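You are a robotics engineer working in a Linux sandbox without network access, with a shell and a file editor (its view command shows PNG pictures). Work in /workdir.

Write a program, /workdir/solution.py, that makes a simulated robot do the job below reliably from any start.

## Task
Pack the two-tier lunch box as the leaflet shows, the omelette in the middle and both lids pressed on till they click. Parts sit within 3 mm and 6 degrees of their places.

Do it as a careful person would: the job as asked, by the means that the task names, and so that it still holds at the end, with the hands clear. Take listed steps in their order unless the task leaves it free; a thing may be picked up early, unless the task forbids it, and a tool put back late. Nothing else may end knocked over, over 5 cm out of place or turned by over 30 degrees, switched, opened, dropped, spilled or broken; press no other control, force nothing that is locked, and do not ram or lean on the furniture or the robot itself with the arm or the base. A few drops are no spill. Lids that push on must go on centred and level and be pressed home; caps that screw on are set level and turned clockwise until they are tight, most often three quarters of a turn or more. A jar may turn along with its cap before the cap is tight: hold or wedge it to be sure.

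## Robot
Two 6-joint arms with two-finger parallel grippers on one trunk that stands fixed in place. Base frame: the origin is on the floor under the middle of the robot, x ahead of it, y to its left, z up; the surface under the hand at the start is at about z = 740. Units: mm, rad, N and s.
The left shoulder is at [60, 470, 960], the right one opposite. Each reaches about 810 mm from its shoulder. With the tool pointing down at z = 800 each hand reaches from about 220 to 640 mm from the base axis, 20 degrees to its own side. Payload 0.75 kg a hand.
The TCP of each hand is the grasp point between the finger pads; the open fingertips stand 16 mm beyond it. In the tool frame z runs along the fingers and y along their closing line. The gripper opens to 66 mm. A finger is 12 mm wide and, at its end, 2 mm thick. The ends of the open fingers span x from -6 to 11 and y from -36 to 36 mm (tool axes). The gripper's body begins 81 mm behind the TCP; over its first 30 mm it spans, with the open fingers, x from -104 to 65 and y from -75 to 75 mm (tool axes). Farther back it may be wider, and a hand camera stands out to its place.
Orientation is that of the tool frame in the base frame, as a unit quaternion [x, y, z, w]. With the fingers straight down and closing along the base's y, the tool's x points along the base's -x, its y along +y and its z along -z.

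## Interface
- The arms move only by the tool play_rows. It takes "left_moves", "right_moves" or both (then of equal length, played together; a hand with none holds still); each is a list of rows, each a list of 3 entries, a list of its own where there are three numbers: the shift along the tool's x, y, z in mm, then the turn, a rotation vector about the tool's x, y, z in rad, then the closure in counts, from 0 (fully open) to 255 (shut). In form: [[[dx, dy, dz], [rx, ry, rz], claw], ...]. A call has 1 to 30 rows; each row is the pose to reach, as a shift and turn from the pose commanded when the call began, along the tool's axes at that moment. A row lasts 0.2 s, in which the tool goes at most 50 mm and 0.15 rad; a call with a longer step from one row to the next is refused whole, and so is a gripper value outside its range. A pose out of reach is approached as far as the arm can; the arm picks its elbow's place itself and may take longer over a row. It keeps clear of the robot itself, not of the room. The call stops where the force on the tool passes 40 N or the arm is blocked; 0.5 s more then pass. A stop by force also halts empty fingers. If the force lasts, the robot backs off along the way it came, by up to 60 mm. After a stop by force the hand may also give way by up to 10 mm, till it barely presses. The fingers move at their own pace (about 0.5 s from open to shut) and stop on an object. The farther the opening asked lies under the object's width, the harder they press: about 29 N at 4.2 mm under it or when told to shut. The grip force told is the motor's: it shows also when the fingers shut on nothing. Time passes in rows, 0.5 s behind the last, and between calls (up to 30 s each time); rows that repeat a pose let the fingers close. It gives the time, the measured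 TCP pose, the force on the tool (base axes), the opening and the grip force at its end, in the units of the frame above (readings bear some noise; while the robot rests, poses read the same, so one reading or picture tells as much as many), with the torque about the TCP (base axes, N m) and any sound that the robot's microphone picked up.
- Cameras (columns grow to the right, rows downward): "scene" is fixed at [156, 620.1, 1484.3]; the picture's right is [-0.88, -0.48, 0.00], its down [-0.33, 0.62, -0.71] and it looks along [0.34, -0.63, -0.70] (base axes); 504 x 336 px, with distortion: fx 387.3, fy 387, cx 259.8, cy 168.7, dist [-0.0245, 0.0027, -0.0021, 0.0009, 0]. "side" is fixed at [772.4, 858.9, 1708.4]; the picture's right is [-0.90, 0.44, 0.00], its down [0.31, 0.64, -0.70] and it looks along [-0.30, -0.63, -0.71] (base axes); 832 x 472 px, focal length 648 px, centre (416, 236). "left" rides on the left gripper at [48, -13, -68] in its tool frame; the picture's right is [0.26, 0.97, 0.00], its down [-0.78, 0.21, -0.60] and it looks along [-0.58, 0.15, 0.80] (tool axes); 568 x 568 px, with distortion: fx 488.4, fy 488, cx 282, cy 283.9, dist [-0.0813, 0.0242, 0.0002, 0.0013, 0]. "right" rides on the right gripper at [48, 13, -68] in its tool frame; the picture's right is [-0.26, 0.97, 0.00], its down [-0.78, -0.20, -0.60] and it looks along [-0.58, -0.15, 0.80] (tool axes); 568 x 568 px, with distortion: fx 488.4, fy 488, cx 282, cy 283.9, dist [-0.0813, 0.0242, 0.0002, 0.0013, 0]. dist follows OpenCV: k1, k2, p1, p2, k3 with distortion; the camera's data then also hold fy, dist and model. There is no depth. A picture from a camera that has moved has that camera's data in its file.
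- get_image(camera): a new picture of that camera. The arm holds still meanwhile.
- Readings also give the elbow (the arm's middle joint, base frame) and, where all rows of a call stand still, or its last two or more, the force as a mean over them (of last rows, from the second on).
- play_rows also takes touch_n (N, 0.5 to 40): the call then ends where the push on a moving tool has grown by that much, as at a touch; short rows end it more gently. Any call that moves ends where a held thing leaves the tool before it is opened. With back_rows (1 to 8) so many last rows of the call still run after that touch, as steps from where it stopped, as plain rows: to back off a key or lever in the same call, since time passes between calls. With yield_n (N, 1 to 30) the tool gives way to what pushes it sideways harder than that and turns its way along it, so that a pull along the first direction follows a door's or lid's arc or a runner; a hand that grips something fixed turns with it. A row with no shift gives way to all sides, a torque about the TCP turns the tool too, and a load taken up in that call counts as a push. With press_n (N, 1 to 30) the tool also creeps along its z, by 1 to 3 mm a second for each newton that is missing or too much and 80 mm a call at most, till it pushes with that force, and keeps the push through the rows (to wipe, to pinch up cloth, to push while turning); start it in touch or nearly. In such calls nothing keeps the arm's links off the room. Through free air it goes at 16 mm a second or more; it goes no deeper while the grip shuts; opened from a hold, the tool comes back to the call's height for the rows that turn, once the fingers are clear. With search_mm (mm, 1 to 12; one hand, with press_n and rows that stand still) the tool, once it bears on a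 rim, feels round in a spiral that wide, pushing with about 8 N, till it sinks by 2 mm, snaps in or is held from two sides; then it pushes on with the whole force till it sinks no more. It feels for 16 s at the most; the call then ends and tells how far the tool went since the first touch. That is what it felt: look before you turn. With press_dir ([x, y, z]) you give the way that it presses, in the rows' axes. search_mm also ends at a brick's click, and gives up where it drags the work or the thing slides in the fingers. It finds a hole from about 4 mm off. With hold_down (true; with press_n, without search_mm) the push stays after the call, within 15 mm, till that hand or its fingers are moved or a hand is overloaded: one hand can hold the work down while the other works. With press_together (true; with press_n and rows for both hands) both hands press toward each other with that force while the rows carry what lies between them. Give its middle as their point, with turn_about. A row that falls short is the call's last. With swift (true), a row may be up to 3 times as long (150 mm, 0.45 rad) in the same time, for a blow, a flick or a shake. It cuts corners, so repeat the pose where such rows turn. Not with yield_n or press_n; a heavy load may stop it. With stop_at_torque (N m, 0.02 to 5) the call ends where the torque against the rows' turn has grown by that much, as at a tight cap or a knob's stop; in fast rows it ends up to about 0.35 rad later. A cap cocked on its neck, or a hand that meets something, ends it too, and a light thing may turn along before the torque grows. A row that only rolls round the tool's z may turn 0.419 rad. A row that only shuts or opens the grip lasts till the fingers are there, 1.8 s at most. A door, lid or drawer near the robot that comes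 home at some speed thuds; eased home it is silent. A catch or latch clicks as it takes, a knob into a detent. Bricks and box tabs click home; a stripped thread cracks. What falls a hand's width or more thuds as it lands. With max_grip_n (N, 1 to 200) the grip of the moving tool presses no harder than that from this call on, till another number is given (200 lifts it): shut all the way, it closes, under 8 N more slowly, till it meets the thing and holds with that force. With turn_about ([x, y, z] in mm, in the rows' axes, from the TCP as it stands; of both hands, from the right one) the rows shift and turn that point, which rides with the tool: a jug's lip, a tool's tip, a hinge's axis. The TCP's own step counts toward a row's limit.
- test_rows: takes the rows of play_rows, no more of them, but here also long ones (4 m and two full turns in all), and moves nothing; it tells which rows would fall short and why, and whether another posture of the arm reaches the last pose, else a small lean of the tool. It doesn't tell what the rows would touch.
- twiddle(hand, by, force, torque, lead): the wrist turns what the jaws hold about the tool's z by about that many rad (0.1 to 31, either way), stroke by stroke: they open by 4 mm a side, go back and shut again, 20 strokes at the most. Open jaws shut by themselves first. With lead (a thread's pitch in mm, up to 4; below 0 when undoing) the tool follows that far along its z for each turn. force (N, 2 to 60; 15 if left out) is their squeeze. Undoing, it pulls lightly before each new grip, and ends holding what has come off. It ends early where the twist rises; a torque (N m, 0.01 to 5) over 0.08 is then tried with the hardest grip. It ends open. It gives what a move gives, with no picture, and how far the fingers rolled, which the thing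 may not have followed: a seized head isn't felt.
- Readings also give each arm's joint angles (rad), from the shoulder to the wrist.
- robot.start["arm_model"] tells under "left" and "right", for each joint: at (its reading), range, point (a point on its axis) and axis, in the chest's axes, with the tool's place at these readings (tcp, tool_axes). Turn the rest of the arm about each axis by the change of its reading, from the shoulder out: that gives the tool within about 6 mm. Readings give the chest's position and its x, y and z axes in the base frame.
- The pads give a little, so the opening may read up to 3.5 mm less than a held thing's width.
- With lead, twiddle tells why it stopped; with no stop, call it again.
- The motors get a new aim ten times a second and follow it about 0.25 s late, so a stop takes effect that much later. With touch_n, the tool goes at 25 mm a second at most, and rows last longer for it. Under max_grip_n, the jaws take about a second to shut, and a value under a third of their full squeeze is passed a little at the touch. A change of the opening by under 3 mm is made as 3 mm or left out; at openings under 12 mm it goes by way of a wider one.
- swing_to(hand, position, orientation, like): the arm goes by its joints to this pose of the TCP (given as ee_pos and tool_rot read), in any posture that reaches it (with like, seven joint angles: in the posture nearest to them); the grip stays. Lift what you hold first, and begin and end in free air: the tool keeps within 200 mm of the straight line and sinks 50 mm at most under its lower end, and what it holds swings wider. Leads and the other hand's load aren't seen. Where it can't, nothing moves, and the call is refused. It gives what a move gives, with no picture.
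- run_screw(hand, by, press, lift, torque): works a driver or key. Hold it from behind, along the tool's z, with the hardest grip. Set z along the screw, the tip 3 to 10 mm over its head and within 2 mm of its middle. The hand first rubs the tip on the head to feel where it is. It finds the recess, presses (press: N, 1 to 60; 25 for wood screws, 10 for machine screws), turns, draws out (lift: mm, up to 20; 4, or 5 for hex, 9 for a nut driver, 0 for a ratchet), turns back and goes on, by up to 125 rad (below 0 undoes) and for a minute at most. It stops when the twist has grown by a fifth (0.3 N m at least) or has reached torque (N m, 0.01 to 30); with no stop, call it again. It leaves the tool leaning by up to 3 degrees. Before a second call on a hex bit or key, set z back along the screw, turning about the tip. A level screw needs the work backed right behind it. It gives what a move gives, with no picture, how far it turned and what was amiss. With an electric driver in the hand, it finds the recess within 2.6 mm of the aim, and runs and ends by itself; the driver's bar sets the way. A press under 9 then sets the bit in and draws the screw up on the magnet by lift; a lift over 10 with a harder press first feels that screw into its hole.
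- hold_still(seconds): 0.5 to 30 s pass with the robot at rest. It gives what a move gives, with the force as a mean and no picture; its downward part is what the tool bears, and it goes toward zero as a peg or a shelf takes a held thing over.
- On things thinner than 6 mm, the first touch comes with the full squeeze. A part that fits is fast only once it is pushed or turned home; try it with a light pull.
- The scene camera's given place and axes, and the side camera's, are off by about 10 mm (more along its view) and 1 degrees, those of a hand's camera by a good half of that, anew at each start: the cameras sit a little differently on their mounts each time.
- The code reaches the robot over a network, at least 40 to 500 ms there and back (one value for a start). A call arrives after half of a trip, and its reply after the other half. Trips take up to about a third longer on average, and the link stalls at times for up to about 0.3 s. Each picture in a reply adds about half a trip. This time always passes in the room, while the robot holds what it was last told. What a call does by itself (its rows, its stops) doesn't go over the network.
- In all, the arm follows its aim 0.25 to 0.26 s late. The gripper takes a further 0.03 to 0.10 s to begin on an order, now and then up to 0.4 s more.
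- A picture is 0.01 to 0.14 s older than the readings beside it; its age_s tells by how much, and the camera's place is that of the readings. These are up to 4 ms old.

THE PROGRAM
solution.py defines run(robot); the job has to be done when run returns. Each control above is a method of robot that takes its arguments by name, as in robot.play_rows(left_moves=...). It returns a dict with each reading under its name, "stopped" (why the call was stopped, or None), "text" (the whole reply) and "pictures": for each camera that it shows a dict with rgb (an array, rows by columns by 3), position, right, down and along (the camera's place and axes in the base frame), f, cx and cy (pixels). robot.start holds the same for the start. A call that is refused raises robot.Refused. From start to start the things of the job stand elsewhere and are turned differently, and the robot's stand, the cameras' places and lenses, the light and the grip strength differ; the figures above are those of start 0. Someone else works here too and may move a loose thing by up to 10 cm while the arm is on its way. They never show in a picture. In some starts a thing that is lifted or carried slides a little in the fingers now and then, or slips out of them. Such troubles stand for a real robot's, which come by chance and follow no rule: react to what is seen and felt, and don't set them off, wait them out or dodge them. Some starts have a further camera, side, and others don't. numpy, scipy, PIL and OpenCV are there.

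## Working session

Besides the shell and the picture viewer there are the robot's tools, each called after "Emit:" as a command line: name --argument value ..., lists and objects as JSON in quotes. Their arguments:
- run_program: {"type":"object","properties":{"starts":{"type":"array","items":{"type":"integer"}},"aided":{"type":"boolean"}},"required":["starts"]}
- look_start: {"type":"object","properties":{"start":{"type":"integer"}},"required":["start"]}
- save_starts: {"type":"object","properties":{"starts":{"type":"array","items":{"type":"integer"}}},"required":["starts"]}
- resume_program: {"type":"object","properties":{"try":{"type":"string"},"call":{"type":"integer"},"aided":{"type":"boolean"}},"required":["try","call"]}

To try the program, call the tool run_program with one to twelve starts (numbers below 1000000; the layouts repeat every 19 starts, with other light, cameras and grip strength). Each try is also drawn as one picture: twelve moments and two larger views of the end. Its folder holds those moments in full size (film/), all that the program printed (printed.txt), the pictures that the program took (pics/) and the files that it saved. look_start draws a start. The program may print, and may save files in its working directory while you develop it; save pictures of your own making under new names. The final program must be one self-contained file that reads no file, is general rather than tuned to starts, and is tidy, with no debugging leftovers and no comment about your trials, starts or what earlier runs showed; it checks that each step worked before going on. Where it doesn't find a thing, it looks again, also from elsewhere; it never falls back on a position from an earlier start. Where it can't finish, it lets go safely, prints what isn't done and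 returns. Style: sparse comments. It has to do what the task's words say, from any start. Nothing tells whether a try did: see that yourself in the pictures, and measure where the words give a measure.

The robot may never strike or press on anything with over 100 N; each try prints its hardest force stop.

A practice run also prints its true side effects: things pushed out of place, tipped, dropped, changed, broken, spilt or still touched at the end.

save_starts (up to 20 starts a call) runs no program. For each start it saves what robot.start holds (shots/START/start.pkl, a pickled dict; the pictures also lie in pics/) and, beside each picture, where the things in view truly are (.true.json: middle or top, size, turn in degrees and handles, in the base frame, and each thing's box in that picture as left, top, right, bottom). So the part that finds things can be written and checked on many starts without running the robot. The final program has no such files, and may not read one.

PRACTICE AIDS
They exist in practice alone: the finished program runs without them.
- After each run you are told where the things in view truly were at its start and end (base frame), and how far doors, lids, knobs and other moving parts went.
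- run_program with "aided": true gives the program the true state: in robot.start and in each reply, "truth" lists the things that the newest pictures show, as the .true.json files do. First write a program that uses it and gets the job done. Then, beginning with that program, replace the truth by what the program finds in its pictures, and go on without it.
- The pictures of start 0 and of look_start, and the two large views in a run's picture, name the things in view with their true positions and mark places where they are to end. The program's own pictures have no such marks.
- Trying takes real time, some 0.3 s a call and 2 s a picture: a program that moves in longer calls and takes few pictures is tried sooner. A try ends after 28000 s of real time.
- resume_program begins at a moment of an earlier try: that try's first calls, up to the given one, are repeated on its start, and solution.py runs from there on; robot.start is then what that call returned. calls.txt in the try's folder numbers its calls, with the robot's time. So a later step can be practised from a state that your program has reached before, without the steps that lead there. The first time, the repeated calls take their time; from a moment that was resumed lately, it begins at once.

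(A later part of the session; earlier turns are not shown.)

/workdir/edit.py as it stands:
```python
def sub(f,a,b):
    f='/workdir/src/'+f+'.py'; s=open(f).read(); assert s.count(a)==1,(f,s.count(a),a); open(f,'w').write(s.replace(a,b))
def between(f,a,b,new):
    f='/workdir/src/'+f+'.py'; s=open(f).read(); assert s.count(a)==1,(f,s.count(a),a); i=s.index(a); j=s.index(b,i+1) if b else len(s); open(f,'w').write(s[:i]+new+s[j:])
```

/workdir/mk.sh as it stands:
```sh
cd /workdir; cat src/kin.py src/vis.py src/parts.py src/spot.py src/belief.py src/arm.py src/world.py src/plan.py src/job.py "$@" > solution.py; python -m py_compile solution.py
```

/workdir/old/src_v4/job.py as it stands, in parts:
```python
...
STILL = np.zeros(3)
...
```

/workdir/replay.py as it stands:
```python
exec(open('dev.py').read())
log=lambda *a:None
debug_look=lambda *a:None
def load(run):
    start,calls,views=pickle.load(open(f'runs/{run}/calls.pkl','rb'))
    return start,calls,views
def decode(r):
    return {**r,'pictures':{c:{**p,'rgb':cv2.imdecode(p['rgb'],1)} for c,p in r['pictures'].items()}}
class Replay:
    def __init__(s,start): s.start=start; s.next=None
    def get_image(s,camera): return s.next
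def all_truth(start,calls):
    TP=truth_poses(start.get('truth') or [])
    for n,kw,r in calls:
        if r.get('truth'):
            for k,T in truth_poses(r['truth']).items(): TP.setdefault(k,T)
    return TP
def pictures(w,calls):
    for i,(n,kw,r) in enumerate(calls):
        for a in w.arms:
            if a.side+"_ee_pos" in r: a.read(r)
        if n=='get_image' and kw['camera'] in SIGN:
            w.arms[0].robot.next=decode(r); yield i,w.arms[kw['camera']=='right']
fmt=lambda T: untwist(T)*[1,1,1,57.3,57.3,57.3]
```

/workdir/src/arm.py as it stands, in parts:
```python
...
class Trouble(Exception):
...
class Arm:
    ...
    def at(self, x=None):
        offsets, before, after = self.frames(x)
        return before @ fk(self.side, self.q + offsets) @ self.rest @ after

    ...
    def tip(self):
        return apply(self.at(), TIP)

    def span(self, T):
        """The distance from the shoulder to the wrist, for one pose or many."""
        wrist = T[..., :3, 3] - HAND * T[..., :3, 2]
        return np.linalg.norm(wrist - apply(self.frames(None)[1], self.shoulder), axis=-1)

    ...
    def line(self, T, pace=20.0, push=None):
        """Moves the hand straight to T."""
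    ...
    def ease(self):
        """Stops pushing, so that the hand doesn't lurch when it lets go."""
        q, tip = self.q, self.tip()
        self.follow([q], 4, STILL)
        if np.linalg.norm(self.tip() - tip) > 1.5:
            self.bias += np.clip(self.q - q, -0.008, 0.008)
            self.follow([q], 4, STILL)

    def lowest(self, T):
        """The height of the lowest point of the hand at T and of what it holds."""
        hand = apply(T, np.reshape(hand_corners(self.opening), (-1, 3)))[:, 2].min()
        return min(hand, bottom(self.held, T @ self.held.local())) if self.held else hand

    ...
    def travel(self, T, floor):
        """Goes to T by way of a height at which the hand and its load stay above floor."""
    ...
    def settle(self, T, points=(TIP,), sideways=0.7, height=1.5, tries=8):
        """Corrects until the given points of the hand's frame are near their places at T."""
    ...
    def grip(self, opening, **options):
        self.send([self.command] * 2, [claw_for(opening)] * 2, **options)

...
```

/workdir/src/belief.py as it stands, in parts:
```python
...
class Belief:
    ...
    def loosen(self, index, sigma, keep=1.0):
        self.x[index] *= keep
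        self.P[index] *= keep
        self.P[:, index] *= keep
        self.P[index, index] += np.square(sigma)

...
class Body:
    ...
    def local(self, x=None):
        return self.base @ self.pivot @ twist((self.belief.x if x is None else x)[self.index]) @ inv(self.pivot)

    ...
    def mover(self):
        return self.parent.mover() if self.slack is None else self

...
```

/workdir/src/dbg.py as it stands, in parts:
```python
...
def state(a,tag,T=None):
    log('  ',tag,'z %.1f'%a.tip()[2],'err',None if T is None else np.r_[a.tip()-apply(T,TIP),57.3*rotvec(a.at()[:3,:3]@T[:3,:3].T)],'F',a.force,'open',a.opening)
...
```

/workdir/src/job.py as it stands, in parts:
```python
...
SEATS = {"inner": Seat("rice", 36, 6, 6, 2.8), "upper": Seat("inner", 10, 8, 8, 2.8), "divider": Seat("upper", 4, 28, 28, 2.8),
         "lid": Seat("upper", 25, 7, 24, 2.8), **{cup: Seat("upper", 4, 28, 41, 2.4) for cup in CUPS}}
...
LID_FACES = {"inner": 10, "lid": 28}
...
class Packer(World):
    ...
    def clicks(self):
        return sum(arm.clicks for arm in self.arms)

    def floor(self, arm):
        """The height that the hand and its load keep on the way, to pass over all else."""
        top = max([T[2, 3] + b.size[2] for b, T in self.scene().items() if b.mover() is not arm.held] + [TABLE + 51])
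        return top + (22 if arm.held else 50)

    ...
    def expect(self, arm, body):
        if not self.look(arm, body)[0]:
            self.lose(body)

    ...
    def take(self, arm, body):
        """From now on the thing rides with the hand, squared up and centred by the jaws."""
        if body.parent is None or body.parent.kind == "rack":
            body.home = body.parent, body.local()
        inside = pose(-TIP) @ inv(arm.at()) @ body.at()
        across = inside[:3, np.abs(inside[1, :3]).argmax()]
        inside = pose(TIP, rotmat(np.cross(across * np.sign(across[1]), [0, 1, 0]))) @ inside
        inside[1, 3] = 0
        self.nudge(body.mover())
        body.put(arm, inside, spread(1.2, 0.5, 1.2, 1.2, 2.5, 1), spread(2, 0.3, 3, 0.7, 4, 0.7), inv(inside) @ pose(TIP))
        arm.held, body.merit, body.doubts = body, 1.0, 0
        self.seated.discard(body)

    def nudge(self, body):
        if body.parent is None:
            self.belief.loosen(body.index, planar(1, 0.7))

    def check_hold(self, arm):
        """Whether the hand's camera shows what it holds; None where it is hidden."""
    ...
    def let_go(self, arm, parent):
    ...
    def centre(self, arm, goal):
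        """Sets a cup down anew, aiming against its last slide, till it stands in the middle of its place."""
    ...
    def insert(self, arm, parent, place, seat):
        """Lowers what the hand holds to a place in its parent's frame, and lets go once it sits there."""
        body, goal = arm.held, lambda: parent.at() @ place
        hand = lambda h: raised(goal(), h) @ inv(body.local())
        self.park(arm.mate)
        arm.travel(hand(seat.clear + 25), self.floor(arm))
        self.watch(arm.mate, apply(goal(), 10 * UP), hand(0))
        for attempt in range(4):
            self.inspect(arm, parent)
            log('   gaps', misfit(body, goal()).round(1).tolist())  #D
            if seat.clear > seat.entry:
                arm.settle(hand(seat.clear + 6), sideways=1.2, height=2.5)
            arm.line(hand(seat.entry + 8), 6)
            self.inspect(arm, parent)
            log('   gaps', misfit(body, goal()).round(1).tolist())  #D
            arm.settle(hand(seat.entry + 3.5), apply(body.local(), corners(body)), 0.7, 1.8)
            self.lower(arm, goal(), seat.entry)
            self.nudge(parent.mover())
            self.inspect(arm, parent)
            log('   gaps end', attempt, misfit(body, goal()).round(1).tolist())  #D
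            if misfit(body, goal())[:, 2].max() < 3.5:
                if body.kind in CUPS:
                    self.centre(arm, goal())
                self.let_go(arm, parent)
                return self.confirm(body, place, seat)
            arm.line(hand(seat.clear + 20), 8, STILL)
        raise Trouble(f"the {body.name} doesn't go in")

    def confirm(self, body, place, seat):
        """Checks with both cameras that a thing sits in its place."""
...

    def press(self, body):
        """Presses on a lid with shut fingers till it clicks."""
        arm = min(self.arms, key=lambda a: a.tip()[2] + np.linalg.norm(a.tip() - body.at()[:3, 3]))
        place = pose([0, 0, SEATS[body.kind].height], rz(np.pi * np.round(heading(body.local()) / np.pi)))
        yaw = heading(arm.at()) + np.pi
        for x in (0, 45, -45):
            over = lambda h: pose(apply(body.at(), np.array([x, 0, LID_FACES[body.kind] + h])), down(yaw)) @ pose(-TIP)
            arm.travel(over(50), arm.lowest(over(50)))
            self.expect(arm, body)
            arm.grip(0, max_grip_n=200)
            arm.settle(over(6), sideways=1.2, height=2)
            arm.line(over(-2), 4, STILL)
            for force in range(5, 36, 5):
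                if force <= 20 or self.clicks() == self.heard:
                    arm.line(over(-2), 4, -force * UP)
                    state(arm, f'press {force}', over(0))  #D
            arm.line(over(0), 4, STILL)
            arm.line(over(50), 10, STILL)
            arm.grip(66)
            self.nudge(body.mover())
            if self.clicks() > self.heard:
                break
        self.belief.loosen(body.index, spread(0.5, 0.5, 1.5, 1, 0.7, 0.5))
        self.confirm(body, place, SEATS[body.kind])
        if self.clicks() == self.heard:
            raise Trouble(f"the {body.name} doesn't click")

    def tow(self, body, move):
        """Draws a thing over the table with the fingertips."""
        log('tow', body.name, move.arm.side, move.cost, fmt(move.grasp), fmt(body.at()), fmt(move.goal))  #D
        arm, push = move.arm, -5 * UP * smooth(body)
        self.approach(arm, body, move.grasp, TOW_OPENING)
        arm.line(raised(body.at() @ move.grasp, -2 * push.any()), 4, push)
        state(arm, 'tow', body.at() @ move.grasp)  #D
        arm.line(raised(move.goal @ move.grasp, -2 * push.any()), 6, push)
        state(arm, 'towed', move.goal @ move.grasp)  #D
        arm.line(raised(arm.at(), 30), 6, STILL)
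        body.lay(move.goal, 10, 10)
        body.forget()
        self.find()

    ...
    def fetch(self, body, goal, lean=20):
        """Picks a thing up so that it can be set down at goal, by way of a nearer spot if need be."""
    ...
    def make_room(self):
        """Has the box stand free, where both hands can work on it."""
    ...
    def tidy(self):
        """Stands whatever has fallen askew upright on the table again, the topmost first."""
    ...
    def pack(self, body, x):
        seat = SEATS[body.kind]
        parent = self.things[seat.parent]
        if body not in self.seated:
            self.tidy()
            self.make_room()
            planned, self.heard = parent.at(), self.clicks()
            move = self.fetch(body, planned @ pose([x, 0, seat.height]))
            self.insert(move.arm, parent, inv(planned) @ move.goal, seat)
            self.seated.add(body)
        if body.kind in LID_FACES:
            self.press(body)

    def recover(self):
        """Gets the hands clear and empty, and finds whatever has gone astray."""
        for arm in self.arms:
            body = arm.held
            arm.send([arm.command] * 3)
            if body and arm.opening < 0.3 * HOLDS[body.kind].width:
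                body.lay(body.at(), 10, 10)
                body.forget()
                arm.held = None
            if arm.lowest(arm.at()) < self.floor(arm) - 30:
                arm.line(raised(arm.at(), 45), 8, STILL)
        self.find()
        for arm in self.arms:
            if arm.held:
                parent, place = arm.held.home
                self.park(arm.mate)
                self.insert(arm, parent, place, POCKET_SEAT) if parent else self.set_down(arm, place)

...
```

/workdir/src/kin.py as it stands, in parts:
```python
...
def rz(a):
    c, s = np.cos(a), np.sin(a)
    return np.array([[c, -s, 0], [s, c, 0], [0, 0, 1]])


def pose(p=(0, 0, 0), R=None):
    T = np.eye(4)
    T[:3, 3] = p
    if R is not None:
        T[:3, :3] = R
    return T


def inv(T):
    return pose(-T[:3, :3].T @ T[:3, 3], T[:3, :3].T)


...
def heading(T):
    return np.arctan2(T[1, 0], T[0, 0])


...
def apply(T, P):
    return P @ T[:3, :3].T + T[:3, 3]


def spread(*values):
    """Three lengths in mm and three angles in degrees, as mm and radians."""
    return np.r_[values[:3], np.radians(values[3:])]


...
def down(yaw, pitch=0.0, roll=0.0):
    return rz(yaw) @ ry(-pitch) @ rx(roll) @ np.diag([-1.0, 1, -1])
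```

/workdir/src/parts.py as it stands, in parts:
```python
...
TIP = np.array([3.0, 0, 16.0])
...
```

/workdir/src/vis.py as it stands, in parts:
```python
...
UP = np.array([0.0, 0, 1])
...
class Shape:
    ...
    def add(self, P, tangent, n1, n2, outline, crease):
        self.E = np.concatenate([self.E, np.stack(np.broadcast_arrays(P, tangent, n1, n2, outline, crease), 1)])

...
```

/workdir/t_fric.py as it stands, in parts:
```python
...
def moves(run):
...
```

```bash
cd /workdir; cat > e1.py <<'EOF'
from edit import *
sub('job','''                    self.centre(arm, goal())
                self.let_go(arm, parent)
''','''                    self.centre(arm, goal())
                elif body.kind in LID_FACES:
                    self.push(arm, body, hand(-2), 25)
                    self.check_hold(arm)
                self.let_go(arm, parent)
''')
sub('job','''            self.seated.discard(body)
            self.belief.loosen(body.index, spread(2, 2, 2, 3, 2, 2))
''','''            if not self.clicked():
                self.seated.discard(body)
            self.belief.loosen(body.index, spread(2, 2, 2, 3, 2, 2))
''')
sub('job','''    def floor(self, arm):''','''    def clicked(self):
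        return self.clicks() > self.heard

    def floor(self, arm):''')
between('job','    def press(self, body):','    def tow(self','''    def push(self, arm, body, T, limit):
        """Pushes a lid down ever harder, up to limit N, till it clicks."""
        for force in range(10, limit + 1, 5):
            arm.line(T, 4, -force * UP)
            state(arm, f'press {force}', T)  #D
            if self.clicked():
                self.seated.add(body)
                break
        arm.ease()
        state(arm, 'eased', T)  #D

    def press(self, body):
        """Presses on a lid with shut fingers, at one spot after another."""
        arm = min(self.arms, key=lambda a: a.tip()[2] + np.linalg.norm(a.tip() - body.at()[:3, 3]))
        place = pose([0, 0, SEATS[body.kind].height], rz(np.pi * np.round(heading(body.local()) / np.pi)))
        turns = [down(heading(arm.at()) + np.pi, lean) for lean in (0, 0.12, -0.12, 0.24, -0.24)]
        for x in (0, 45, -45):
            spot = lambda h: apply(body.at(), np.array([x, 0, LID_FACES[body.kind] + h]))
            R = min(turns, key=lambda R: max(arm.span(pose(spot(0), R) @ pose(-TIP)), 585))
            over = lambda h: pose(spot(h), R) @ pose(-TIP)
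            arm.travel(over(50), arm.lowest(over(50)))
            self.expect(arm, body)
            arm.grip(0, max_grip_n=200)
            arm.settle(over(6), sideways=1.2, height=2)
            arm.line(over(-2), 4, STILL)
            self.push(arm, body, over(-2), 30)
            arm.line(over(50), 10, STILL)
            arm.grip(66)
            self.nudge(body.mover())
            if self.clicked():
                break
        self.belief.loosen(body.index, spread(0.5, 0.5, 1.5, 1, 0.7, 0.5))
        self.confirm(body, place, SEATS[body.kind])
        if not self.clicked():
            raise Trouble(f"the {body.name} doesn't click")

''')
between('job','''        if body not in self.seated:
            self.tidy()''','    def recover(self)','''        if body in self.seated:
            return self.press(body)
        self.tidy()
        self.make_room()
        planned, self.heard = parent.at(), self.clicks()
        move = self.fetch(body, planned @ pose([x, 0, seat.height]))
        self.insert(move.arm, parent, inv(planned) @ move.goal, seat)
        self.seated.add(body)
        if body.kind in LID_FACES and not self.clicked():
            self.press(body)

''')
EOF
python e1.py; sed -i 's/spot = lambda h: apply(body.at(), np.array(\[x, 0, LID/face = lambda h: apply(body.at(), np.array([x, 0, LID/; s/pose(spot(0), R)/pose(face(0), R)/; s/pose(spot(h), R)/pose(face(h), R)/' src/job.py; sh mk.sh src/dbg.py; python calls.py 017_start80 486 500 2>&1 | cut -c1-260 | head -40; cat calls.py; cat t_fric.py
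```

```text
486 img right []
487 r 19 claw 0 t 955.1 z 900.3 F [-9.8, -4.8, -1.6] w 66.0 []
488 r 4 claw 0 t 956.6 z 855.5 F [-5.4, -2.9, 0.3] w 66.0 []
489 img right []
490 r 7 claw 0 t 959.2 z 796.0 F [-5.3, -3.1, 2.1] w 66.0 []
491 img right []
492 r 3 claw 0 t 961.1 z 789.1 F [11.8, 4.7, -1.9] w 66.0 []
493 r 3 claw 0 t 962.4 z 794.1 F [-1.0, -1.0, -1.1] w 66.0 []
494 r 9 claw 0 t 965.0 z 764.3 F [0.6, 0.9, 0.8] w 66.0 []
495 r 3 claw 0 t 966.4 z 765.7 F [6.4, 4.3, -2.8] w 66.0 []
496 r 3 claw 0 t 967.7 z 768.3 F [-9.5, -4.6, 0.7] w 66.0 []
497 r 3 claw 0 t 969.0 z 760.6 F [4.6, 1.3, 0.2] w 66.0 []
498 r 4 claw 0 t 970.5 z 774.7 F [-3.9, -1.6, -1.2] w 66.0 []
499 l 3 claw 0 t 971.8 z 989.1 F [0.9, 0.0, -0.8] w 66.0 []
500 r 3 claw 0 t 973.1 z 775.4 F [-0.6, -0.4, -0.9] w 66.0 []
import sys,pickle,numpy as np
start,calls,views=pickle.load(open(f'runs/{sys.argv[1]}/calls.pkl','rb'))
names=sys.argv[4:] 
for i in range(int(sys.argv[2]),min(int(sys.argv[3]),len(calls))+1):
    n,kw,r=calls[i-1]
    if n=='get_image': print(i,'img',kw['camera'],[(t['name'][:5],t['centre'],t['foot_top_z'],t.get('tilt')) for t in r.get('truth',[]) if any(k in t['name'] for k in names)]); continue
    h='left' if 'left_moves' in kw else 'right'; rows=kw[h+'_moves']
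    print(i,h[0],len(rows),'claw %.0f'%rows[-1][2],'t',r['clock'],'z',r[h+'_ee_pos'][2],'F',r[h+'_contact_force'],'w',r[h+'_grip_width'],[l for l in r['text'].split('\n') if not l.startswith(('left','right','chest','clock','truth'))])
exec(open('replay.py').read())
import glob
np.set_printoptions(precision=1,suppress=True,linewidth=200)
def moves(run):
    start,calls,views=load(run)
    rd=lambda r,h: pose(r[h+'_ee_pos'],Rot.from_quat(r[h+'_tool_rot']).as_matrix())
    cmd={h:rd(start,h) for h in SIGN}; last=start; out={h:[] for h in SIGN}
    for i,(name,kw,r) in enumerate(calls):
        if name!='play_rows': continue
        h='left' if 'left_moves' in kw else 'right'; rows=kw[h+'_moves']
        T=cmd[h]@twist(np.r_[rows[-1][0],rows[-1][1]]); q0=np.delete(last[h+'_joint angles'],2); q1=np.delete(r[h+'_joint angles'],2)
        qc=ik(h,T); cmd[h]=rd(r,h) if r['stopped'] or 'out of reach' in r['text'] else T
        if qc is not None and not r['stopped']: out[h].append((i+1,q0,q1,qc,r[h+'_grip_width'],r[h+'_contact_force']))
        last=r
    return out
if __name__=='__main__':
  for d in sorted(sum([glob.glob(f'runs/{p}*') for p in sys.argv[1:]],[])):
    for h,M in moves(d[5:]).items():
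        q0,q1,qc=[np.array([m[k] for m in M]) for k in (1,2,3)]
        e=(q1-qc)*1e3; dq=(q1-q0)*1e3; small=np.abs(dq).max(1)<60
        f=[];b=[];sd=[]
        for j in range(6):
            p=e[small&(dq[:,j]>1.5),j]; n=e[small&(dq[:,j]<-1.5),j]
            f.append((np.median(n)-np.median(p))/2 if len(p)>2 and len(n)>2 else np.nan); b.append((np.median(n)+np.median(p))/2 if len(p)>2 and len(n)>2 else np.nan)
        print(d[5:],h[0],small.sum(),'fric',np.array(f),'bias',np.array(b))
```

```bash
cd /workdir; export OMP_NUM_THREADS=1 OPENBLAS_NUM_THREADS=1; cat > t_osc.py <<'EOF'
import sys
from t_fric import *
run,a,b=sys.argv[1],int(sys.argv[2]),int(sys.argv[3])
for h,M in moves(run).items():
    for i,q0,q1,qc,w,F in M:
        if a<=i<=b: print(i,h[0],'q',(q1*1e3).round(0),'cmd-q',((qc-q1)*1e3).round(1),'dq',((q1-q0)*1e3).round(1))
EOF
python t_osc.py 017_start80 487 500; python t_osc.py 016_start4 230 243; grep -n -B3 -A3 "doesn't get" runs/017_start80/log.txt runs/016_start4/log.txt | cut -c1-220
```

```text
499 l q [ 492. -291. 2119.   -9. 1293.  152.] cmd-q [-0.3  4.  -1.5 -6.5 -2.9  7. ] dq [0. 0. 0. 0. 0. 0.]
487 r q [  461.   990.   524.   244.  1480. -1147.] cmd-q [ -0.5  25.7 -49.3 -10.6  21.6   4.1] dq [ -214.   322.  -335.   206.  -133. -1552.]
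488 r q [  466.  1052.   552.   244.  1395. -1157.] cmd-q [  5.7  31.4 -54.6 -11.9  18.2  -4.8] dq [  5.  62.  28.   0. -85. -10.]
490 r q [  469.  1127.   599.   248.  1288. -1187.] cmd-q [  4.5  -2.7  18.2  -7.5 -17.2 -10.2] dq [   3.   75.   47.    4. -107.  -30.]
492 r q [  469.  1126.   627.   251.  1253. -1192.] cmd-q [ -2.1 -25.9  12.5  -6.8  -6.4 -10.8] dq [  0.  -1.  28.   3. -35.  -5.]
493 r q [  469.  1122.   620.   255.  1260. -1199.] cmd-q [ -2.2 -24.    3.2  -8.8  -9.5  -8.7] dq [ 0. -4. -7.  4.  7. -7.]
494 r q [  469.  1175.   614.   258.  1220. -1210.] cmd-q [ -3.4  -9.2  31.1  -7.9 -21.5 -12.1] dq [  0.  53.  -6.   3. -40. -11.]
495 r q [  469.  1157.   646.   260.  1201. -1220.] cmd-q [ -1.6 -22.9   5.7  -9.3  -5.6  -4.8] dq [  0. -18.  32.   2. -19. -10.]
496 r q [  469.  1162.   625.   257.  1213. -1218.] cmd-q [ -1.6   1.5   7.5  -9.8 -13.    3.6] dq [  0.   5. -21.  -3.  12.   2.]
497 r q [  469.  1168.   641.   262.  1199. -1216.] cmd-q [ -1.6  -3.7   7.  -10.5  -2.    1.7] dq [  0.   6.  16.   5. -14.   2.]
498 r q [  469.  1152.   627.   258.  1211. -1218.] cmd-q [ -1.7 -15.9   3.  -12.5  -8.8  -2.5] dq [  0. -16. -14.  -4.  12.  -2.]
500 r q [  469.  1152.   625.   258.  1211. -1218.] cmd-q [ -1.7 -15.9   5.  -12.5  -8.8  -2.5] dq [0. 0. 0. 0. 0. 0.]
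230 l q [ 581. 1107.  478. -124. 1335.  410.] cmd-q [ -6.9 -46.4  55.6  -5.1 -27.2  -5.7] dq [  0.  -3.  43.  -2. -46.   0.]
232 l q [ 579. 1178.  525. -127. 1223.  428.] cmd-q [ -0.8 -34.6  80.7  -7.2 -43.6   0.6] dq [  -2.   71.   47.   -3. -112.   18.]
234 l q [ 579. 1194.  518. -127. 1216.  426.] cmd-q [ -1.9 -67.4  92.   -5.9 -49.7  -6.8] dq [ 0. 16. -7.  0. -7. -2.]
235 l q [ 579. 1175.  559. -129. 1190.  426.] cmd-q [ -2.  -55.9  56.2  -5.3 -28.2  -7.7] dq [  0. -19.  41.  -2. -26.   0.]
236 l q [ 579. 1176.  532. -131. 1210.  426.] cmd-q [ -2.2 -64.4  88.5  -3.7 -52.7  -8.7] dq [  0.   1. -27.  -2.  20.   0.]
237 l q [ 579. 1168.  553. -127. 1190.  426.] cmd-q [ -2.4 -63.9  72.7  -4.1 -37.2  -9.6] dq [  0.  -8.  21.   4. -20.   0.]
238 l q [ 579. 1157.  567. -129. 1180.  422.] cmd-q [ -2.5 -60.4  64.   -7.  -31.7  -6.5] dq [  0. -11.  14.  -2. -10.  -4.]
239 l q [ 579. 1155.  564. -134. 1185.  426.] cmd-q [ -2.7 -63.1  72.2  -2.4 -39.   -0.8] dq [ 0. -2. -3. -5.  5.  4.]
240 l q [ 579. 1155.  557. -131. 1185.  424.] cmd-q [ -2.9 -66.8  84.5   0.9 -42.8  -8.8] dq [ 0.  0. -7.  3.  0. -2.]
241 l q [ 579. 1152.  565. -126. 1180.  421.] cmd-q [ -3.1 -67.5  81.7  -5.4 -41.6  -2.3] dq [ 0. -3.  8.  5. -5. -3.]
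242 l q [ 579. 1148.  576. -133. 1175.  424.] cmd-q [ -3.2 -65.7  76.   -3.6 -38.9   1.2] dq [ 0. -4. 11. -7. -5.  3.]
243 l q [ 579. 1147.  578. -133. 1175.  424.] cmd-q [ -3.2 -64.7  74.   -3.6 -38.9   1.2] dq [ 0. -1.  2.  0.  0.  0.]
runs/017_start80/log.txt-541-[493]     settle 1 [[-0.5, 0.7, 0.7]]
runs/017_start80/log.txt-542-[494]    down z 746.0 err [-0.7  0.6 -1.5 -0.1  0.3 -0.1] F [0.6 0.9 0.8] open 66.0
runs/017_start80/log.txt-543-[498]     settle 4 [[2.4, 1.6, 8.8]]
runs/017_start80/log.txt:544:[498] TROUBLE the right hand doesn't get to its place
runs/017_start80/log.txt-545-[501] site (np.float64(281.0), np.float64(-363.0)) False []
runs/017_start80/log.txt-546-[501] fetch lid right 37.65567731020167 [   2.7   -0.    24.1 -177.3    0.    31.3]
runs/017_start80/log.txt-547-[505] look right lid*:0.66  | lid true [593.0, -130.0, 754.0] -87.0 tilt 0 d [-6.4 -5.6 -0. ]
--
runs/016_start4/log.txt-440-[231] look left inner*:0.96  | inner true [606.0, 142.0, 749.0] 171.0 tilt 0 d [-2.5 -7.8  0. ]
runs/016_start4/log.txt-441-[233] look left inner*:0.89  | inner true [606.0, 142.0, 749.0] 171.0 tilt 0 d [-2.5 -7.8  0. ]
runs/016_start4/log.txt-442-[242]     settle 8 [[4.6, -2.7, 8.2]]
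runs/016_start4/log.txt:443:[242] TROUBLE the left hand doesn't get to its place
runs/016_start4/log.txt-444-[245] site (np.float64(284.0), np.float64(-363.0)) False []
runs/016_start4/log.txt-445-[245] fetch inner left 43.4146337547405 [ -1.    0.   23.7   0.  166.    0. ]
runs/016_start4/log.txt-446-[249] look left inner*:0.96  | inner true [606.0, 142.0, 749.0] 171.0 tilt 0 d [-2.5 -7.8  0. ]
```

Emit:
run_program --starts '[79,80,81,87,73,77]' --aided true

```text
start 79: the program ran to its end; ended at 1221 s after 574 calls; force stops 0; side effects: none; picture: runs/018_start79/film.png
truly, at the start (base frame, mm): rice tier middle [519.0, -28.0, 761.0], turned -16.0 degrees; upper tier middle [601.0, 251.0, 756.0], turned 112.0 degrees; divider middle [438.0, 217.0, 770.0], turned -173.0 degrees; divider middle [443.0, 175.0, 770.0], turned -173.0 degrees; bean cup middle [465.0, -288.0, 761.0], turned -49.0 degrees; omelette cup middle [362.0, 19.0, 761.0], turned 135.0 degrees; tomato cup middle [381.0, -109.0, 761.0], turned 158.0 degrees; inner lid middle [531.0, 103.0, 749.0], turned 179.0 degrees; lunch box lid middle [606.0, -249.0, 754.0], turned -64.0 degrees; divider rack middle [441.0, 196.0, 751.0], turned -83.0 degrees; filter spout middle [425.0, 378.0, 811.0], turned -90.0 degrees; spout stand middle [425.0, 425.0, 753.0], turned -90.0 degrees
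truly, at the end (base frame, mm): rice tier middle [356.0, 33.0, 761.0], turned 90.0 degrees; upper tier middle [356.0, 33.0, 802.0], turned 89.0 degrees; divider middle [356.0, 6.0, 811.0], turned 179.0 degrees; divider middle [357.0, 59.0, 811.0], turned 179.0 degrees; bean cup middle [357.0, -20.0, 811.0], turned -1.0 degrees; omelette cup middle [357.0, 33.0, 811.0], turned 89.0 degrees; tomato cup middle [357.0, 87.0, 811.0], turned 179.0 degrees; inner lid middle [356.0, 33.0, 785.0], turned 90.0 degrees; lunch box lid middle [356.0, 33.0, 825.0], turned -91.0 degrees; filter spout middle [425.0, 378.0, 811.0], turned -90.0 degrees; cartridge stopper middle [425.0, 465.0, 771.0], turned 90.0 degrees; spout stand middle [425.0, 425.0, 753.0], turned -90.0 degrees; divider rack middle [441.0, 196.0, 751.0], turned -83.0 degrees; filter housing middle [600.0, 425.0, 805.0], turned 90.0 degrees; water filter base middle [554.0, 610.0, 769.0], turned -90.0 degrees
Trouble: the left arm: stopped in row 4 (left hand): the held thing left the tool; the commanded pose is now the measured one.
Trouble: the right arm: stopped in row 5 (right hand): the held thing left the tool; the commanded pose is now the measured one.
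Trouble: the right arm: stopped in row 9 (right hand): the held thing left the tool; the commanded pose is now the measured one.
The lunch box is packed.

start 80: the program ran to its end; ended at 766 s after 418 calls; force stops 1, the hardest at 40 N; side effects: none; picture: runs/018_start80/film.png
truly, at the start (base frame, mm): rice tier middle [513.0, -52.0, 761.0], turned 79.0 degrees; upper tier middle [625.0, 291.0, 756.0], turned -2.0 degrees; divider middle [436.0, 205.0, 770.0], turned 157.0 degrees; divider middle [419.0, 167.0, 770.0], turned 157.0 degrees; bean cup middle [361.0, 76.0, 761.0], turned 138.0 degrees; omelette cup middle [386.0, -174.0, 761.0], turned 155.0 degrees; tomato cup middle [346.0, -277.0, 761.0], turned -78.0 degrees; inner lid middle [606.0, 142.0, 749.0], turned 171.0 degrees; lunch box lid middle [637.0, -101.0, 754.0], turned -86.0 degrees; divider rack middle [428.0, 186.0, 751.0], turned -113.0 degrees; filter spout middle [425.0, 378.0, 811.0], turned -90.0 degrees; spout stand middle [425.0, 425.0, 753.0], turned -90.0 degrees; cartridge stopper middle [425.0, 465.0, 771.0], turned 90.0 degrees
truly, at the end (base frame, mm): rice tier middle [357.0, 5.0, 761.0], turned 90.0 degrees; upper tier middle [357.0, 5.0, 802.0], turned -89.0 degrees; divider middle [357.0, -22.0, 811.0], turned -179.0 degrees; divider middle [357.0, 32.0, 811.0], turned -179.0 degrees; bean cup middle [357.0, -48.0, 811.0], turned -179.0 degrees; omelette cup middle [356.0, 4.0, 811.0], turned -179.0 degrees; tomato cup middle [356.0, 59.0, 811.0], turned 1.0 degrees; inner lid middle [357.0, 5.0, 785.0], turned 90.0 degrees; lunch box lid middle [357.0, 5.0, 825.0], turned -90.0 degrees; filter spout middle [425.0, 378.0, 811.0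], turned -90.0 degrees; cartridge stopper middle [425.0, 465.0, 771.0], turned 90.0 degrees; spout stand middle [425.0, 425.0, 753.0], turned -90.0 degrees; divider rack middle [429.0, 184.0, 751.0], turned -114.0 degrees; filter housing middle [600.0, 425.0, 805.0], turned 90.0 degrees; water filter base middle [554.0, 610.0, 769.0], turned -90.0 degrees
Trouble: the right arm: stopped in row 7 (right hand): the force on the tool passed its limit at 40 N (the readings are from after the stop); the commanded pose is now the measured one.
The lunch box is packed.

start 81: the program ran to its end; ended at 912 s after 450 calls; force stops 0; side effects: none; picture: runs/018_start81/film.png
truly, at the start (base frame, mm): rice tier middle [504.0, 16.0, 761.0], turned 93.0 degrees; upper tier middle [600.0, 375.0, 756.0], turned -97.0 degrees; divider middle [508.0, 261.0, 770.0], turned 151.0 degrees; divider middle [487.0, 225.0, 770.0], turned 151.0 degrees; bean cup middle [415.0, 27.0, 761.0], turned 171.0 degrees; omelette cup middle [381.0, 110.0, 761.0], turned 35.0 degrees; tomato cup middle [333.0, -27.0, 761.0], turned -3.0 degrees; inner lid middle [613.0, 175.0, 749.0], turned 96.0 degrees; lunch box lid middle [632.0, -100.0, 754.0], turned -72.0 degrees; divider rack middle [497.0, 243.0, 751.0], turned -119.0 degrees; filter spout middle [425.0, 528.0, 811.0], turned -90.0 degrees; leaflet middle [807.0, 152.0, 873.0], turned -89.0 degrees
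truly, at the end (base frame, mm): rice tier middle [393.0, 14.0, 761.0], turned 180.0 degrees; upper tier middle [393.0, 15.0, 802.0], turned 180.0 degrees; divider middle [420.0, 15.0, 811.0], turned 90.0 degrees; divider middle [366.0, 15.0, 811.0], turned 90.0 degrees; bean cup middle [447.0, 15.0, 811.0], turned 180.0 degrees; omelette cup middle [393.0, 15.0, 811.0], turned 90.0 degrees; tomato cup middle [339.0, 15.0, 811.0], turned -90.0 degrees; inner lid middle [393.0, 14.0, 785.0], turned 180.0 degrees; lunch box lid middle [393.0, 15.0, 825.0], turned 180.0 degrees; filter spout middle [425.0, 528.0, 811.0], turned -90.0 degrees; divider rack middle [500.0, 243.0, 751.0], turned -118.0 degrees; brass flame ring middle [465.0, -530.0, 747.0], turned 90.0 degrees; spout stand middle [425.0, 575.0, 753.0], turned -90.0 degrees; cartridge stopper middle [425.0, 615.0, 771.0], turned 90.0 degrees; burner head middle [465.0, -625.0, 755.0], turned 90.0 degrees; filter housing middle [600.0, 575.0, 805.0], turned 90.0 degrees
Trouble: the tomato isn't where it was.
The lunch box is packed.

start 87: the program ran to its end; ended at 781 s after 469 calls; force stops 0; side effects: none; picture: runs/018_start87/film.png
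truly, at the start (base frame, mm): rice tier middle [465.0, -165.0, 761.0], turned 89.0 degrees; upper tier middle [562.0, 225.0, 756.0], turned -60.0 degrees; divider middle [387.0, 182.0, 770.0], turned 177.0 degrees; divider middle [385.0, 140.0, 770.0], turned 177.0 degrees; bean cup middle [337.0, -120.0, 761.0], turned -143.0 degrees; omelette cup middle [602.0, -99.0, 761.0], turned 0.0 degrees; tomato cup middle [518.0, -316.0, 761.0], turned 175.0 degrees; inner lid middle [437.0, 21.0, 749.0], turned -175.0 degrees; lunch box lid middle [354.0, -335.0, 754.0], turned 176.0 degrees; divider rack middle [386.0, 161.0, 751.0], turned -93.0 degrees; filter spout middle [375.0, 328.0, 811.0], turned -90.0 degrees; spout stand middle [375.0, 375.0, 753.0], turned -90.0 degrees; filter housing middle [550.0, 375.0, 805.0], turned 90.0 degrees; cartridge stopper middle [375.0, 415.0, 771.0], turned 90.0 degrees; brass flame ring middle [415.0, -730.0, 747.0], turned 90.0 degrees
truly, at the end (base frame, mm): rice tier middle [369.0, 8.0, 761.0], turned 149.0 degrees; upper tier middle [370.0, 8.0, 803.0], turned -31.0 degrees; divider middle [347.0, 22.0, 812.0], turned 59.0 degrees; divider middle [393.0, -6.0, 812.0], turned 59.0 degrees; bean cup middle [416.0, -19.0, 812.0], turned -31.0 degrees; omelette cup middle [369.0, 8.0, 812.0], turned -31.0 degrees; tomato cup middle [325.0, 35.0, 812.0], turned -31.0 degrees; inner lid middle [369.0, 8.0, 786.0], turned 149.0 degrees; lunch box lid middle [370.0, 8.0, 826.0], turned -31.0 degrees; filter spout middle [375.0, 328.0, 811.0], turned -90.0 degrees; cartridge stopper middle [375.0, 415.0, 771.0], turned 90.0 degrees; spout stand middle [375.0, 375.0, 753.0], turned -90.0 degrees; filter housing middle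 [550.0, 375.0, 805.0], turned 90.0 degrees; divider rack middle [386.0, 164.0, 751.0], turned -93.0 degrees; water filter base middle [504.0, 560.0, 769.0], turned -90.0 degrees
Trouble: the left arm: stopped in row 4 (left hand): the held thing left the tool; the commanded pose is now the measured one.
Trouble: the left arm: stopped in row 12 (left hand): the held thing left the tool; the commanded pose is now the measured one.
Trouble: the right arm: stopped in row 7 (right hand): the held thing left the tool; the commanded pose is now the measured one.
The lunch box is packed.

start 73: the program ran to its end; ended at 699 s after 377 calls; force stops 0; side effects: none; picture: runs/018_start73/film.png
truly, at the start (base frame, mm): rice tier middle [525.0, 30.0, 761.0], turned 27.0 degrees; upper tier middle [539.0, 287.0, 756.0], turned 31.0 degrees; divider middle [328.0, 237.0, 770.0], turned 176.0 degrees; divider middle [325.0, 195.0, 770.0], turned 176.0 degrees; bean cup middle [302.0, -66.0, 761.0], turned -79.0 degrees; omelette cup middle [369.0, -68.0, 761.0], turned -169.0 degrees; tomato cup middle [427.0, -155.0, 761.0], turned 148.0 degrees; inner lid middle [502.0, 147.0, 749.0], turned -175.0 degrees; lunch box lid middle [526.0, -199.0, 754.0], turned -104.0 degrees; divider rack middle [327.0, 216.0, 751.0], turned -94.0 degrees; filter spout middle [375.0, 428.0, 811.0], turned -90.0 degrees; spout stand middle [375.0, 475.0, 753.0], turned -90.0 degrees
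truly, at the end (base frame, mm): rice tier middle [363.0, 37.0, 761.0], turned 2.0 degrees; upper tier middle [364.0, 37.0, 802.0], turned 2.0 degrees; divider middle [337.0, 36.0, 811.0], turned 92.0 degrees; divider middle [391.0, 38.0, 811.0], turned 92.0 degrees; bean cup middle [418.0, 39.0, 811.0], turned -88.0 degrees; omelette cup middle [364.0, 38.0, 811.0], turned -178.0 degrees; tomato cup middle [311.0, 36.0, 811.0], turned 92.0 degrees; inner lid middle [363.0, 37.0, 785.0], turned -178.0 degrees; lunch box lid middle [364.0, 37.0, 825.0], turned -178.0 degrees; filter spout middle [375.0, 428.0, 811.0], turned -90.0 degrees; divider rack middle [327.0, 212.0, 751.0], turned -94.0 degrees; spout stand middle [375.0, 475.0, 753.0], turned -90.0 degrees; filter housing middle [550.0, 475.0, 805.0], turned 90.0 degrees; brass flame ring middle [415.0, -630.0, 747.0], turned 90.0 degrees; water filter base middle [504.0, 660.0, 769.0], turned -90.0 degrees
The lunch box is packed.

start 77: the program ran to its end; ended at 864 s after 425 calls; force stops 0; side effects: none; picture: runs/018_start77/film.png
truly, at the start (base frame, mm): rice tier middle [517.0, -118.0, 761.0], turned 83.0 degrees; upper tier middle [434.0, 225.0, 756.0], turned -165.0 degrees; divider middle [307.0, 33.0, 770.0], turned 173.0 degrees; divider middle [302.0, -8.0, 770.0], turned 173.0 degrees; bean cup middle [395.0, -164.0, 761.0], turned 64.0 degrees; omelette cup middle [239.0, -274.0, 761.0], turned 48.0 degrees; tomato cup middle [409.0, -35.0, 761.0], turned -139.0 degrees; inner lid middle [440.0, 107.0, 749.0], turned -174.0 degrees; lunch box lid middle [384.0, -318.0, 754.0], turned -136.0 degrees; divider rack middle [305.0, 12.0, 751.0], turned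 -97.0 degrees; filter spout middle [325.0, 328.0, 811.0], turned -90.0 degrees; filter housing middle [500.0, 375.0, 805.0], turned 90.0 degrees; spout stand middle [325.0, 375.0, 753.0], turned -90.0 degrees; leaflet middle [716.0, -138.0, 873.0], turned -95.0 degrees; cartridge stopper middle [325.0, 415.0, 771.0], turned 90.0 degrees
truly, at the end (base frame, mm): rice tier middle [400.0, 10.0, 761.0], turned 75.0 degrees; upper tier middle [401.0, 10.0, 802.0], turned 75.0 degrees; divider middle [408.0, 36.0, 811.0], turned 165.0 degrees; divider middle [394.0, -16.0, 811.0], turned 165.0 degrees; bean cup middle [387.0, -42.0, 811.0], turned 75.0 degrees; omelette cup middle [401.0, 10.0, 811.0], turned 75.0 degrees; tomato cup middle [415.0, 61.0, 811.0], turned 165.0 degrees; inner lid middle [400.0, 10.0, 785.0], turned 75.0 degrees; lunch box lid middle [401.0, 10.0, 825.0], turned -105.0 degrees; filter spout middle [325.0, 328.0, 811.0], turned -90.0 degrees; cartridge stopper middle [325.0, 415.0, 771.0], turned 90.0 degrees; spout stand middle [325.0, 375.0, 753.0], turned -90.0 degrees; filter housing middle [500.0, 375.0, 805.0], turned 90.0 degrees; water filter base middle [454.0, 560.0, 769.0], turned -90.0 degrees; divider rack middle [304.0, 9.0, 751.0], turned -97.0 degrees
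Trouble: the right arm: stopped in row 12 (right hand): the held thing left the tool; the commanded pose is now the measured one.
The lunch box is packed.
```

```bash
cd /workdir; for d in runs/018_*; do echo $d; grep -E 'press |snap|placed (inner|lid)|TROUBLE' $d/log.txt | cut -c1-170; done
```

```text
runs/018_start73
[75]    >> None ['heard: snap']
[75]    press 10 z 789.9 err [-0.2 -1.3  2.3 -0.6 -0.4 -0.3] F [ 1.5 -3.2 15. ] open 57.2
[82]    placed inner [True, True] [-0.3 -0.9  0.9  0.2  0.1 -0.4]
[366]    press 10 z 819.4 err [ 0.2  0.3  2.8  0.  -0.1 -0.1] F [ 2.1  5.6 13.4] open 57.2
[367]    >> None ['heard: snap']
[367]    press 15 z 818.2 err [-0.1  0.1  1.6  0.1 -0.2 -0. ] F [ 1.7  4.5 18.5] open 57.2
[375]    placed lid [True, True] [-0.1  0.   0.3 -0.2 -0.1  0.2]
runs/018_start77
[59] TROUBLE the right arm: stopped in row 12 (right hand): the held thing left the tool; the commanded pose is now the measured one
[145]    press 10 z 783.0 err [ 1.5 -1.1  3.  -0.2 -0.2 -0.2] F [-3.   5.8 12.3] open 57.4
[146]    press 15 z 782.8 err [ 0.7 -0.7  2.8 -0.4 -0.2  0. ] F [ 5.2 -6.6 11.1] open 57.4
[147]    >> None ['heard: snap']
[147]    press 20 z 781.7 err [ 1.3 -0.6  1.7 -0.2 -0.3  0. ] F [-3.6  5.5 19.8] open 57.4
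[154]    placed inner [True, True] [0.6 0.4 0.4 0.  0.2 0.3]
[415]    press 10 z 822.5 err [-0.5  0.2  3.6  0.4 -0.2 -0.1] F [-0.4  1.3  5.9] open 57.4
[416]    >> None ['heard: snap']
[416]    press 15 z 821.3 err [0.  0.2 2.3 0.2 0.  0. ] F [-2.3 -2.4 17. ] open 57.4
[423]    placed lid [True, True] [ 0.4  0.3  0.2 -0.3  0.2 -0.1]
runs/018_start79
[94]    press 10 z 783.6 err [ 0.5 -1.2  3.  -0.6 -0.3  0. ] F [ 1.6 -1.7 15.7] open 57.3
[95]    >> None ['heard: snap']
[95]    press 15 z 782.7 err [ 0.6 -1.1  2.1 -0.4 -0.2  0. ] F [-1.8  3.3 16.6] open 57.3
[102]    placed inner [True, True] [ 0.8  0.1  0.2  0.5 -0.   0. ]
[120] TROUBLE the left arm: stopped in row 4 (left hand): the held thing left the tool; the commanded pose is now the measured one
[254] TROUBLE the right arm: stopped in row 5 (right hand): the held thing left the tool; the commanded pose is now the measured one
[357] TROUBLE the right arm: stopped in row 9 (right hand): the held thing left the tool; the commanded pose is now the measured one
[563]    press 10 z 818.8 err [ 0.5  0.9  2.8  0.2 -0.2 -0.1] F [ 1.1  2.5 14.1] open 57.3
[564]    >> None ['heard: snap']
[564]    press 15 z 817.9 err [ 0.3  0.7  1.9  0.2 -0.2 -0.1] F [-1.9 -3.5 16.2] open 57.3
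[572]    placed lid [True, True] [-0.2  0.   0.4 -0.2 -0.1 -0.1]
runs/018_start80
[100]    press 10 z 791.5 err [ 0.1 -0.6  2.9 -0.4 -0.1  0.2] F [ 1.6 -3.4 13.6] open 57.0
[101]    >> None ['heard: snap']
[101]    press 15 z 790.3 err [ 0.1 -0.4  1.7 -0.3  0.   0.2] F [ 0.1  1.2 16.5] open 57.0
[108]    placed inner [True, True] [0.5 0.1 0.2 0.3 0.  0.2]
[370] TROUBLE the right arm: stopped in row 7 (right hand): the force on the tool passed its limit at 40 N (the readings are from after the stop); the commanded pose is n
[409]    >> None ['heard: snap', 'stops so far: 1, the hardest at 40 N']
[409]    press 10 z 823.2 err [-0.6  0.1  2.   0.2  0.2  0.3] F [ 0.9  1.6 13.9] open 57.0
[416]    placed lid [True, True] [ 0.3 -0.6  0.5 -0.2 -0.2  0.2]
runs/018_start81
[46] TROUBLE the tomato isn't where it was
[106]    press 10 z 784.3 err [ 0.3 -0.1  2.5  0.4 -0.4 -0.5] F [-3.4  4.1 13.9] open 57.3
[107]    >> None ['heard: snap']
[107]    press 15 z 783.7 err [ 0.  -0.3  1.9  0.1 -0.4 -0.4] F [ 0.1 -4.5 19.4] open 57.3
[115]    placed inner [True, True] [-0.1 -0.   0.2  0.5 -0.  -0.3]
[440]    press 10 z 816.5 err [ 0.2  0.2  2.9  0.1 -0.1 -0. ] F [-4.  -5.2 10.5] open 57.5
[441]    >> None ['heard: snap']
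[441]    press 15 z 815.4 err [ 0.3 -0.1  1.8  0.1 -0.3  0. ] F [ 1.5  2.  17.9] open 57.5
[448]    placed lid [True, True] [-0.  -0.9  0.5  0.1  0.2  0.3]
runs/018_start87
[87] TROUBLE the left arm: stopped in row 4 (left hand): the held thing left the tool; the commanded pose is now the measured one
[120]    press 10 z 782.0 err [ 0.7 -0.7  3.  -0.3 -0.5  0. ] F [-0.1 -0.3 13.5] open 57.5
[121]    press 15 z 781.9 err [ 0.7 -0.9  2.9 -0.1 -0.4 -0.1] F [-3.5  3.5 18.7] open 57.5
[122]    press 20 z 781.7 err [ 0.4 -0.9  2.6 -0.4 -0.4 -0.1] F [ 2.8 -5.2 25.7] open 57.5
[123]    press 25 z 781.7 err [ 0.4 -0.9  2.6 -0.4 -0.4 -0.1] F [-3.1  3.9 26.2] open 57.5
[126]    >> None ['heard: snap']
[130]    placed inner [True, True] [ 0.7 -0.4  1.9  0.4  0.1  0.1]
[144] TROUBLE the left arm: stopped in row 12 (left hand): the held thing left the tool; the commanded pose is now the measured one
[322] TROUBLE the right arm: stopped in row 7 (right hand): the held thing left the tool; the commanded pose is now the measured one
[459]    press 10 z 819.1 err [-0.2  0.4  3.1  0.  -0.1 -0. ] F [-3.7 -4.4 11.5] open 57.5
[460]    >> None ['heard: snap']
[460]    press 15 z 818.0 err [-0.5  0.4  2.   0.2  0.   0.1] F [-2.  -2.  17.5] open 57.5
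[467]    placed lid [True, True] [ 0.5  0.4  0.3 -0.5  0.2  0. ]
```

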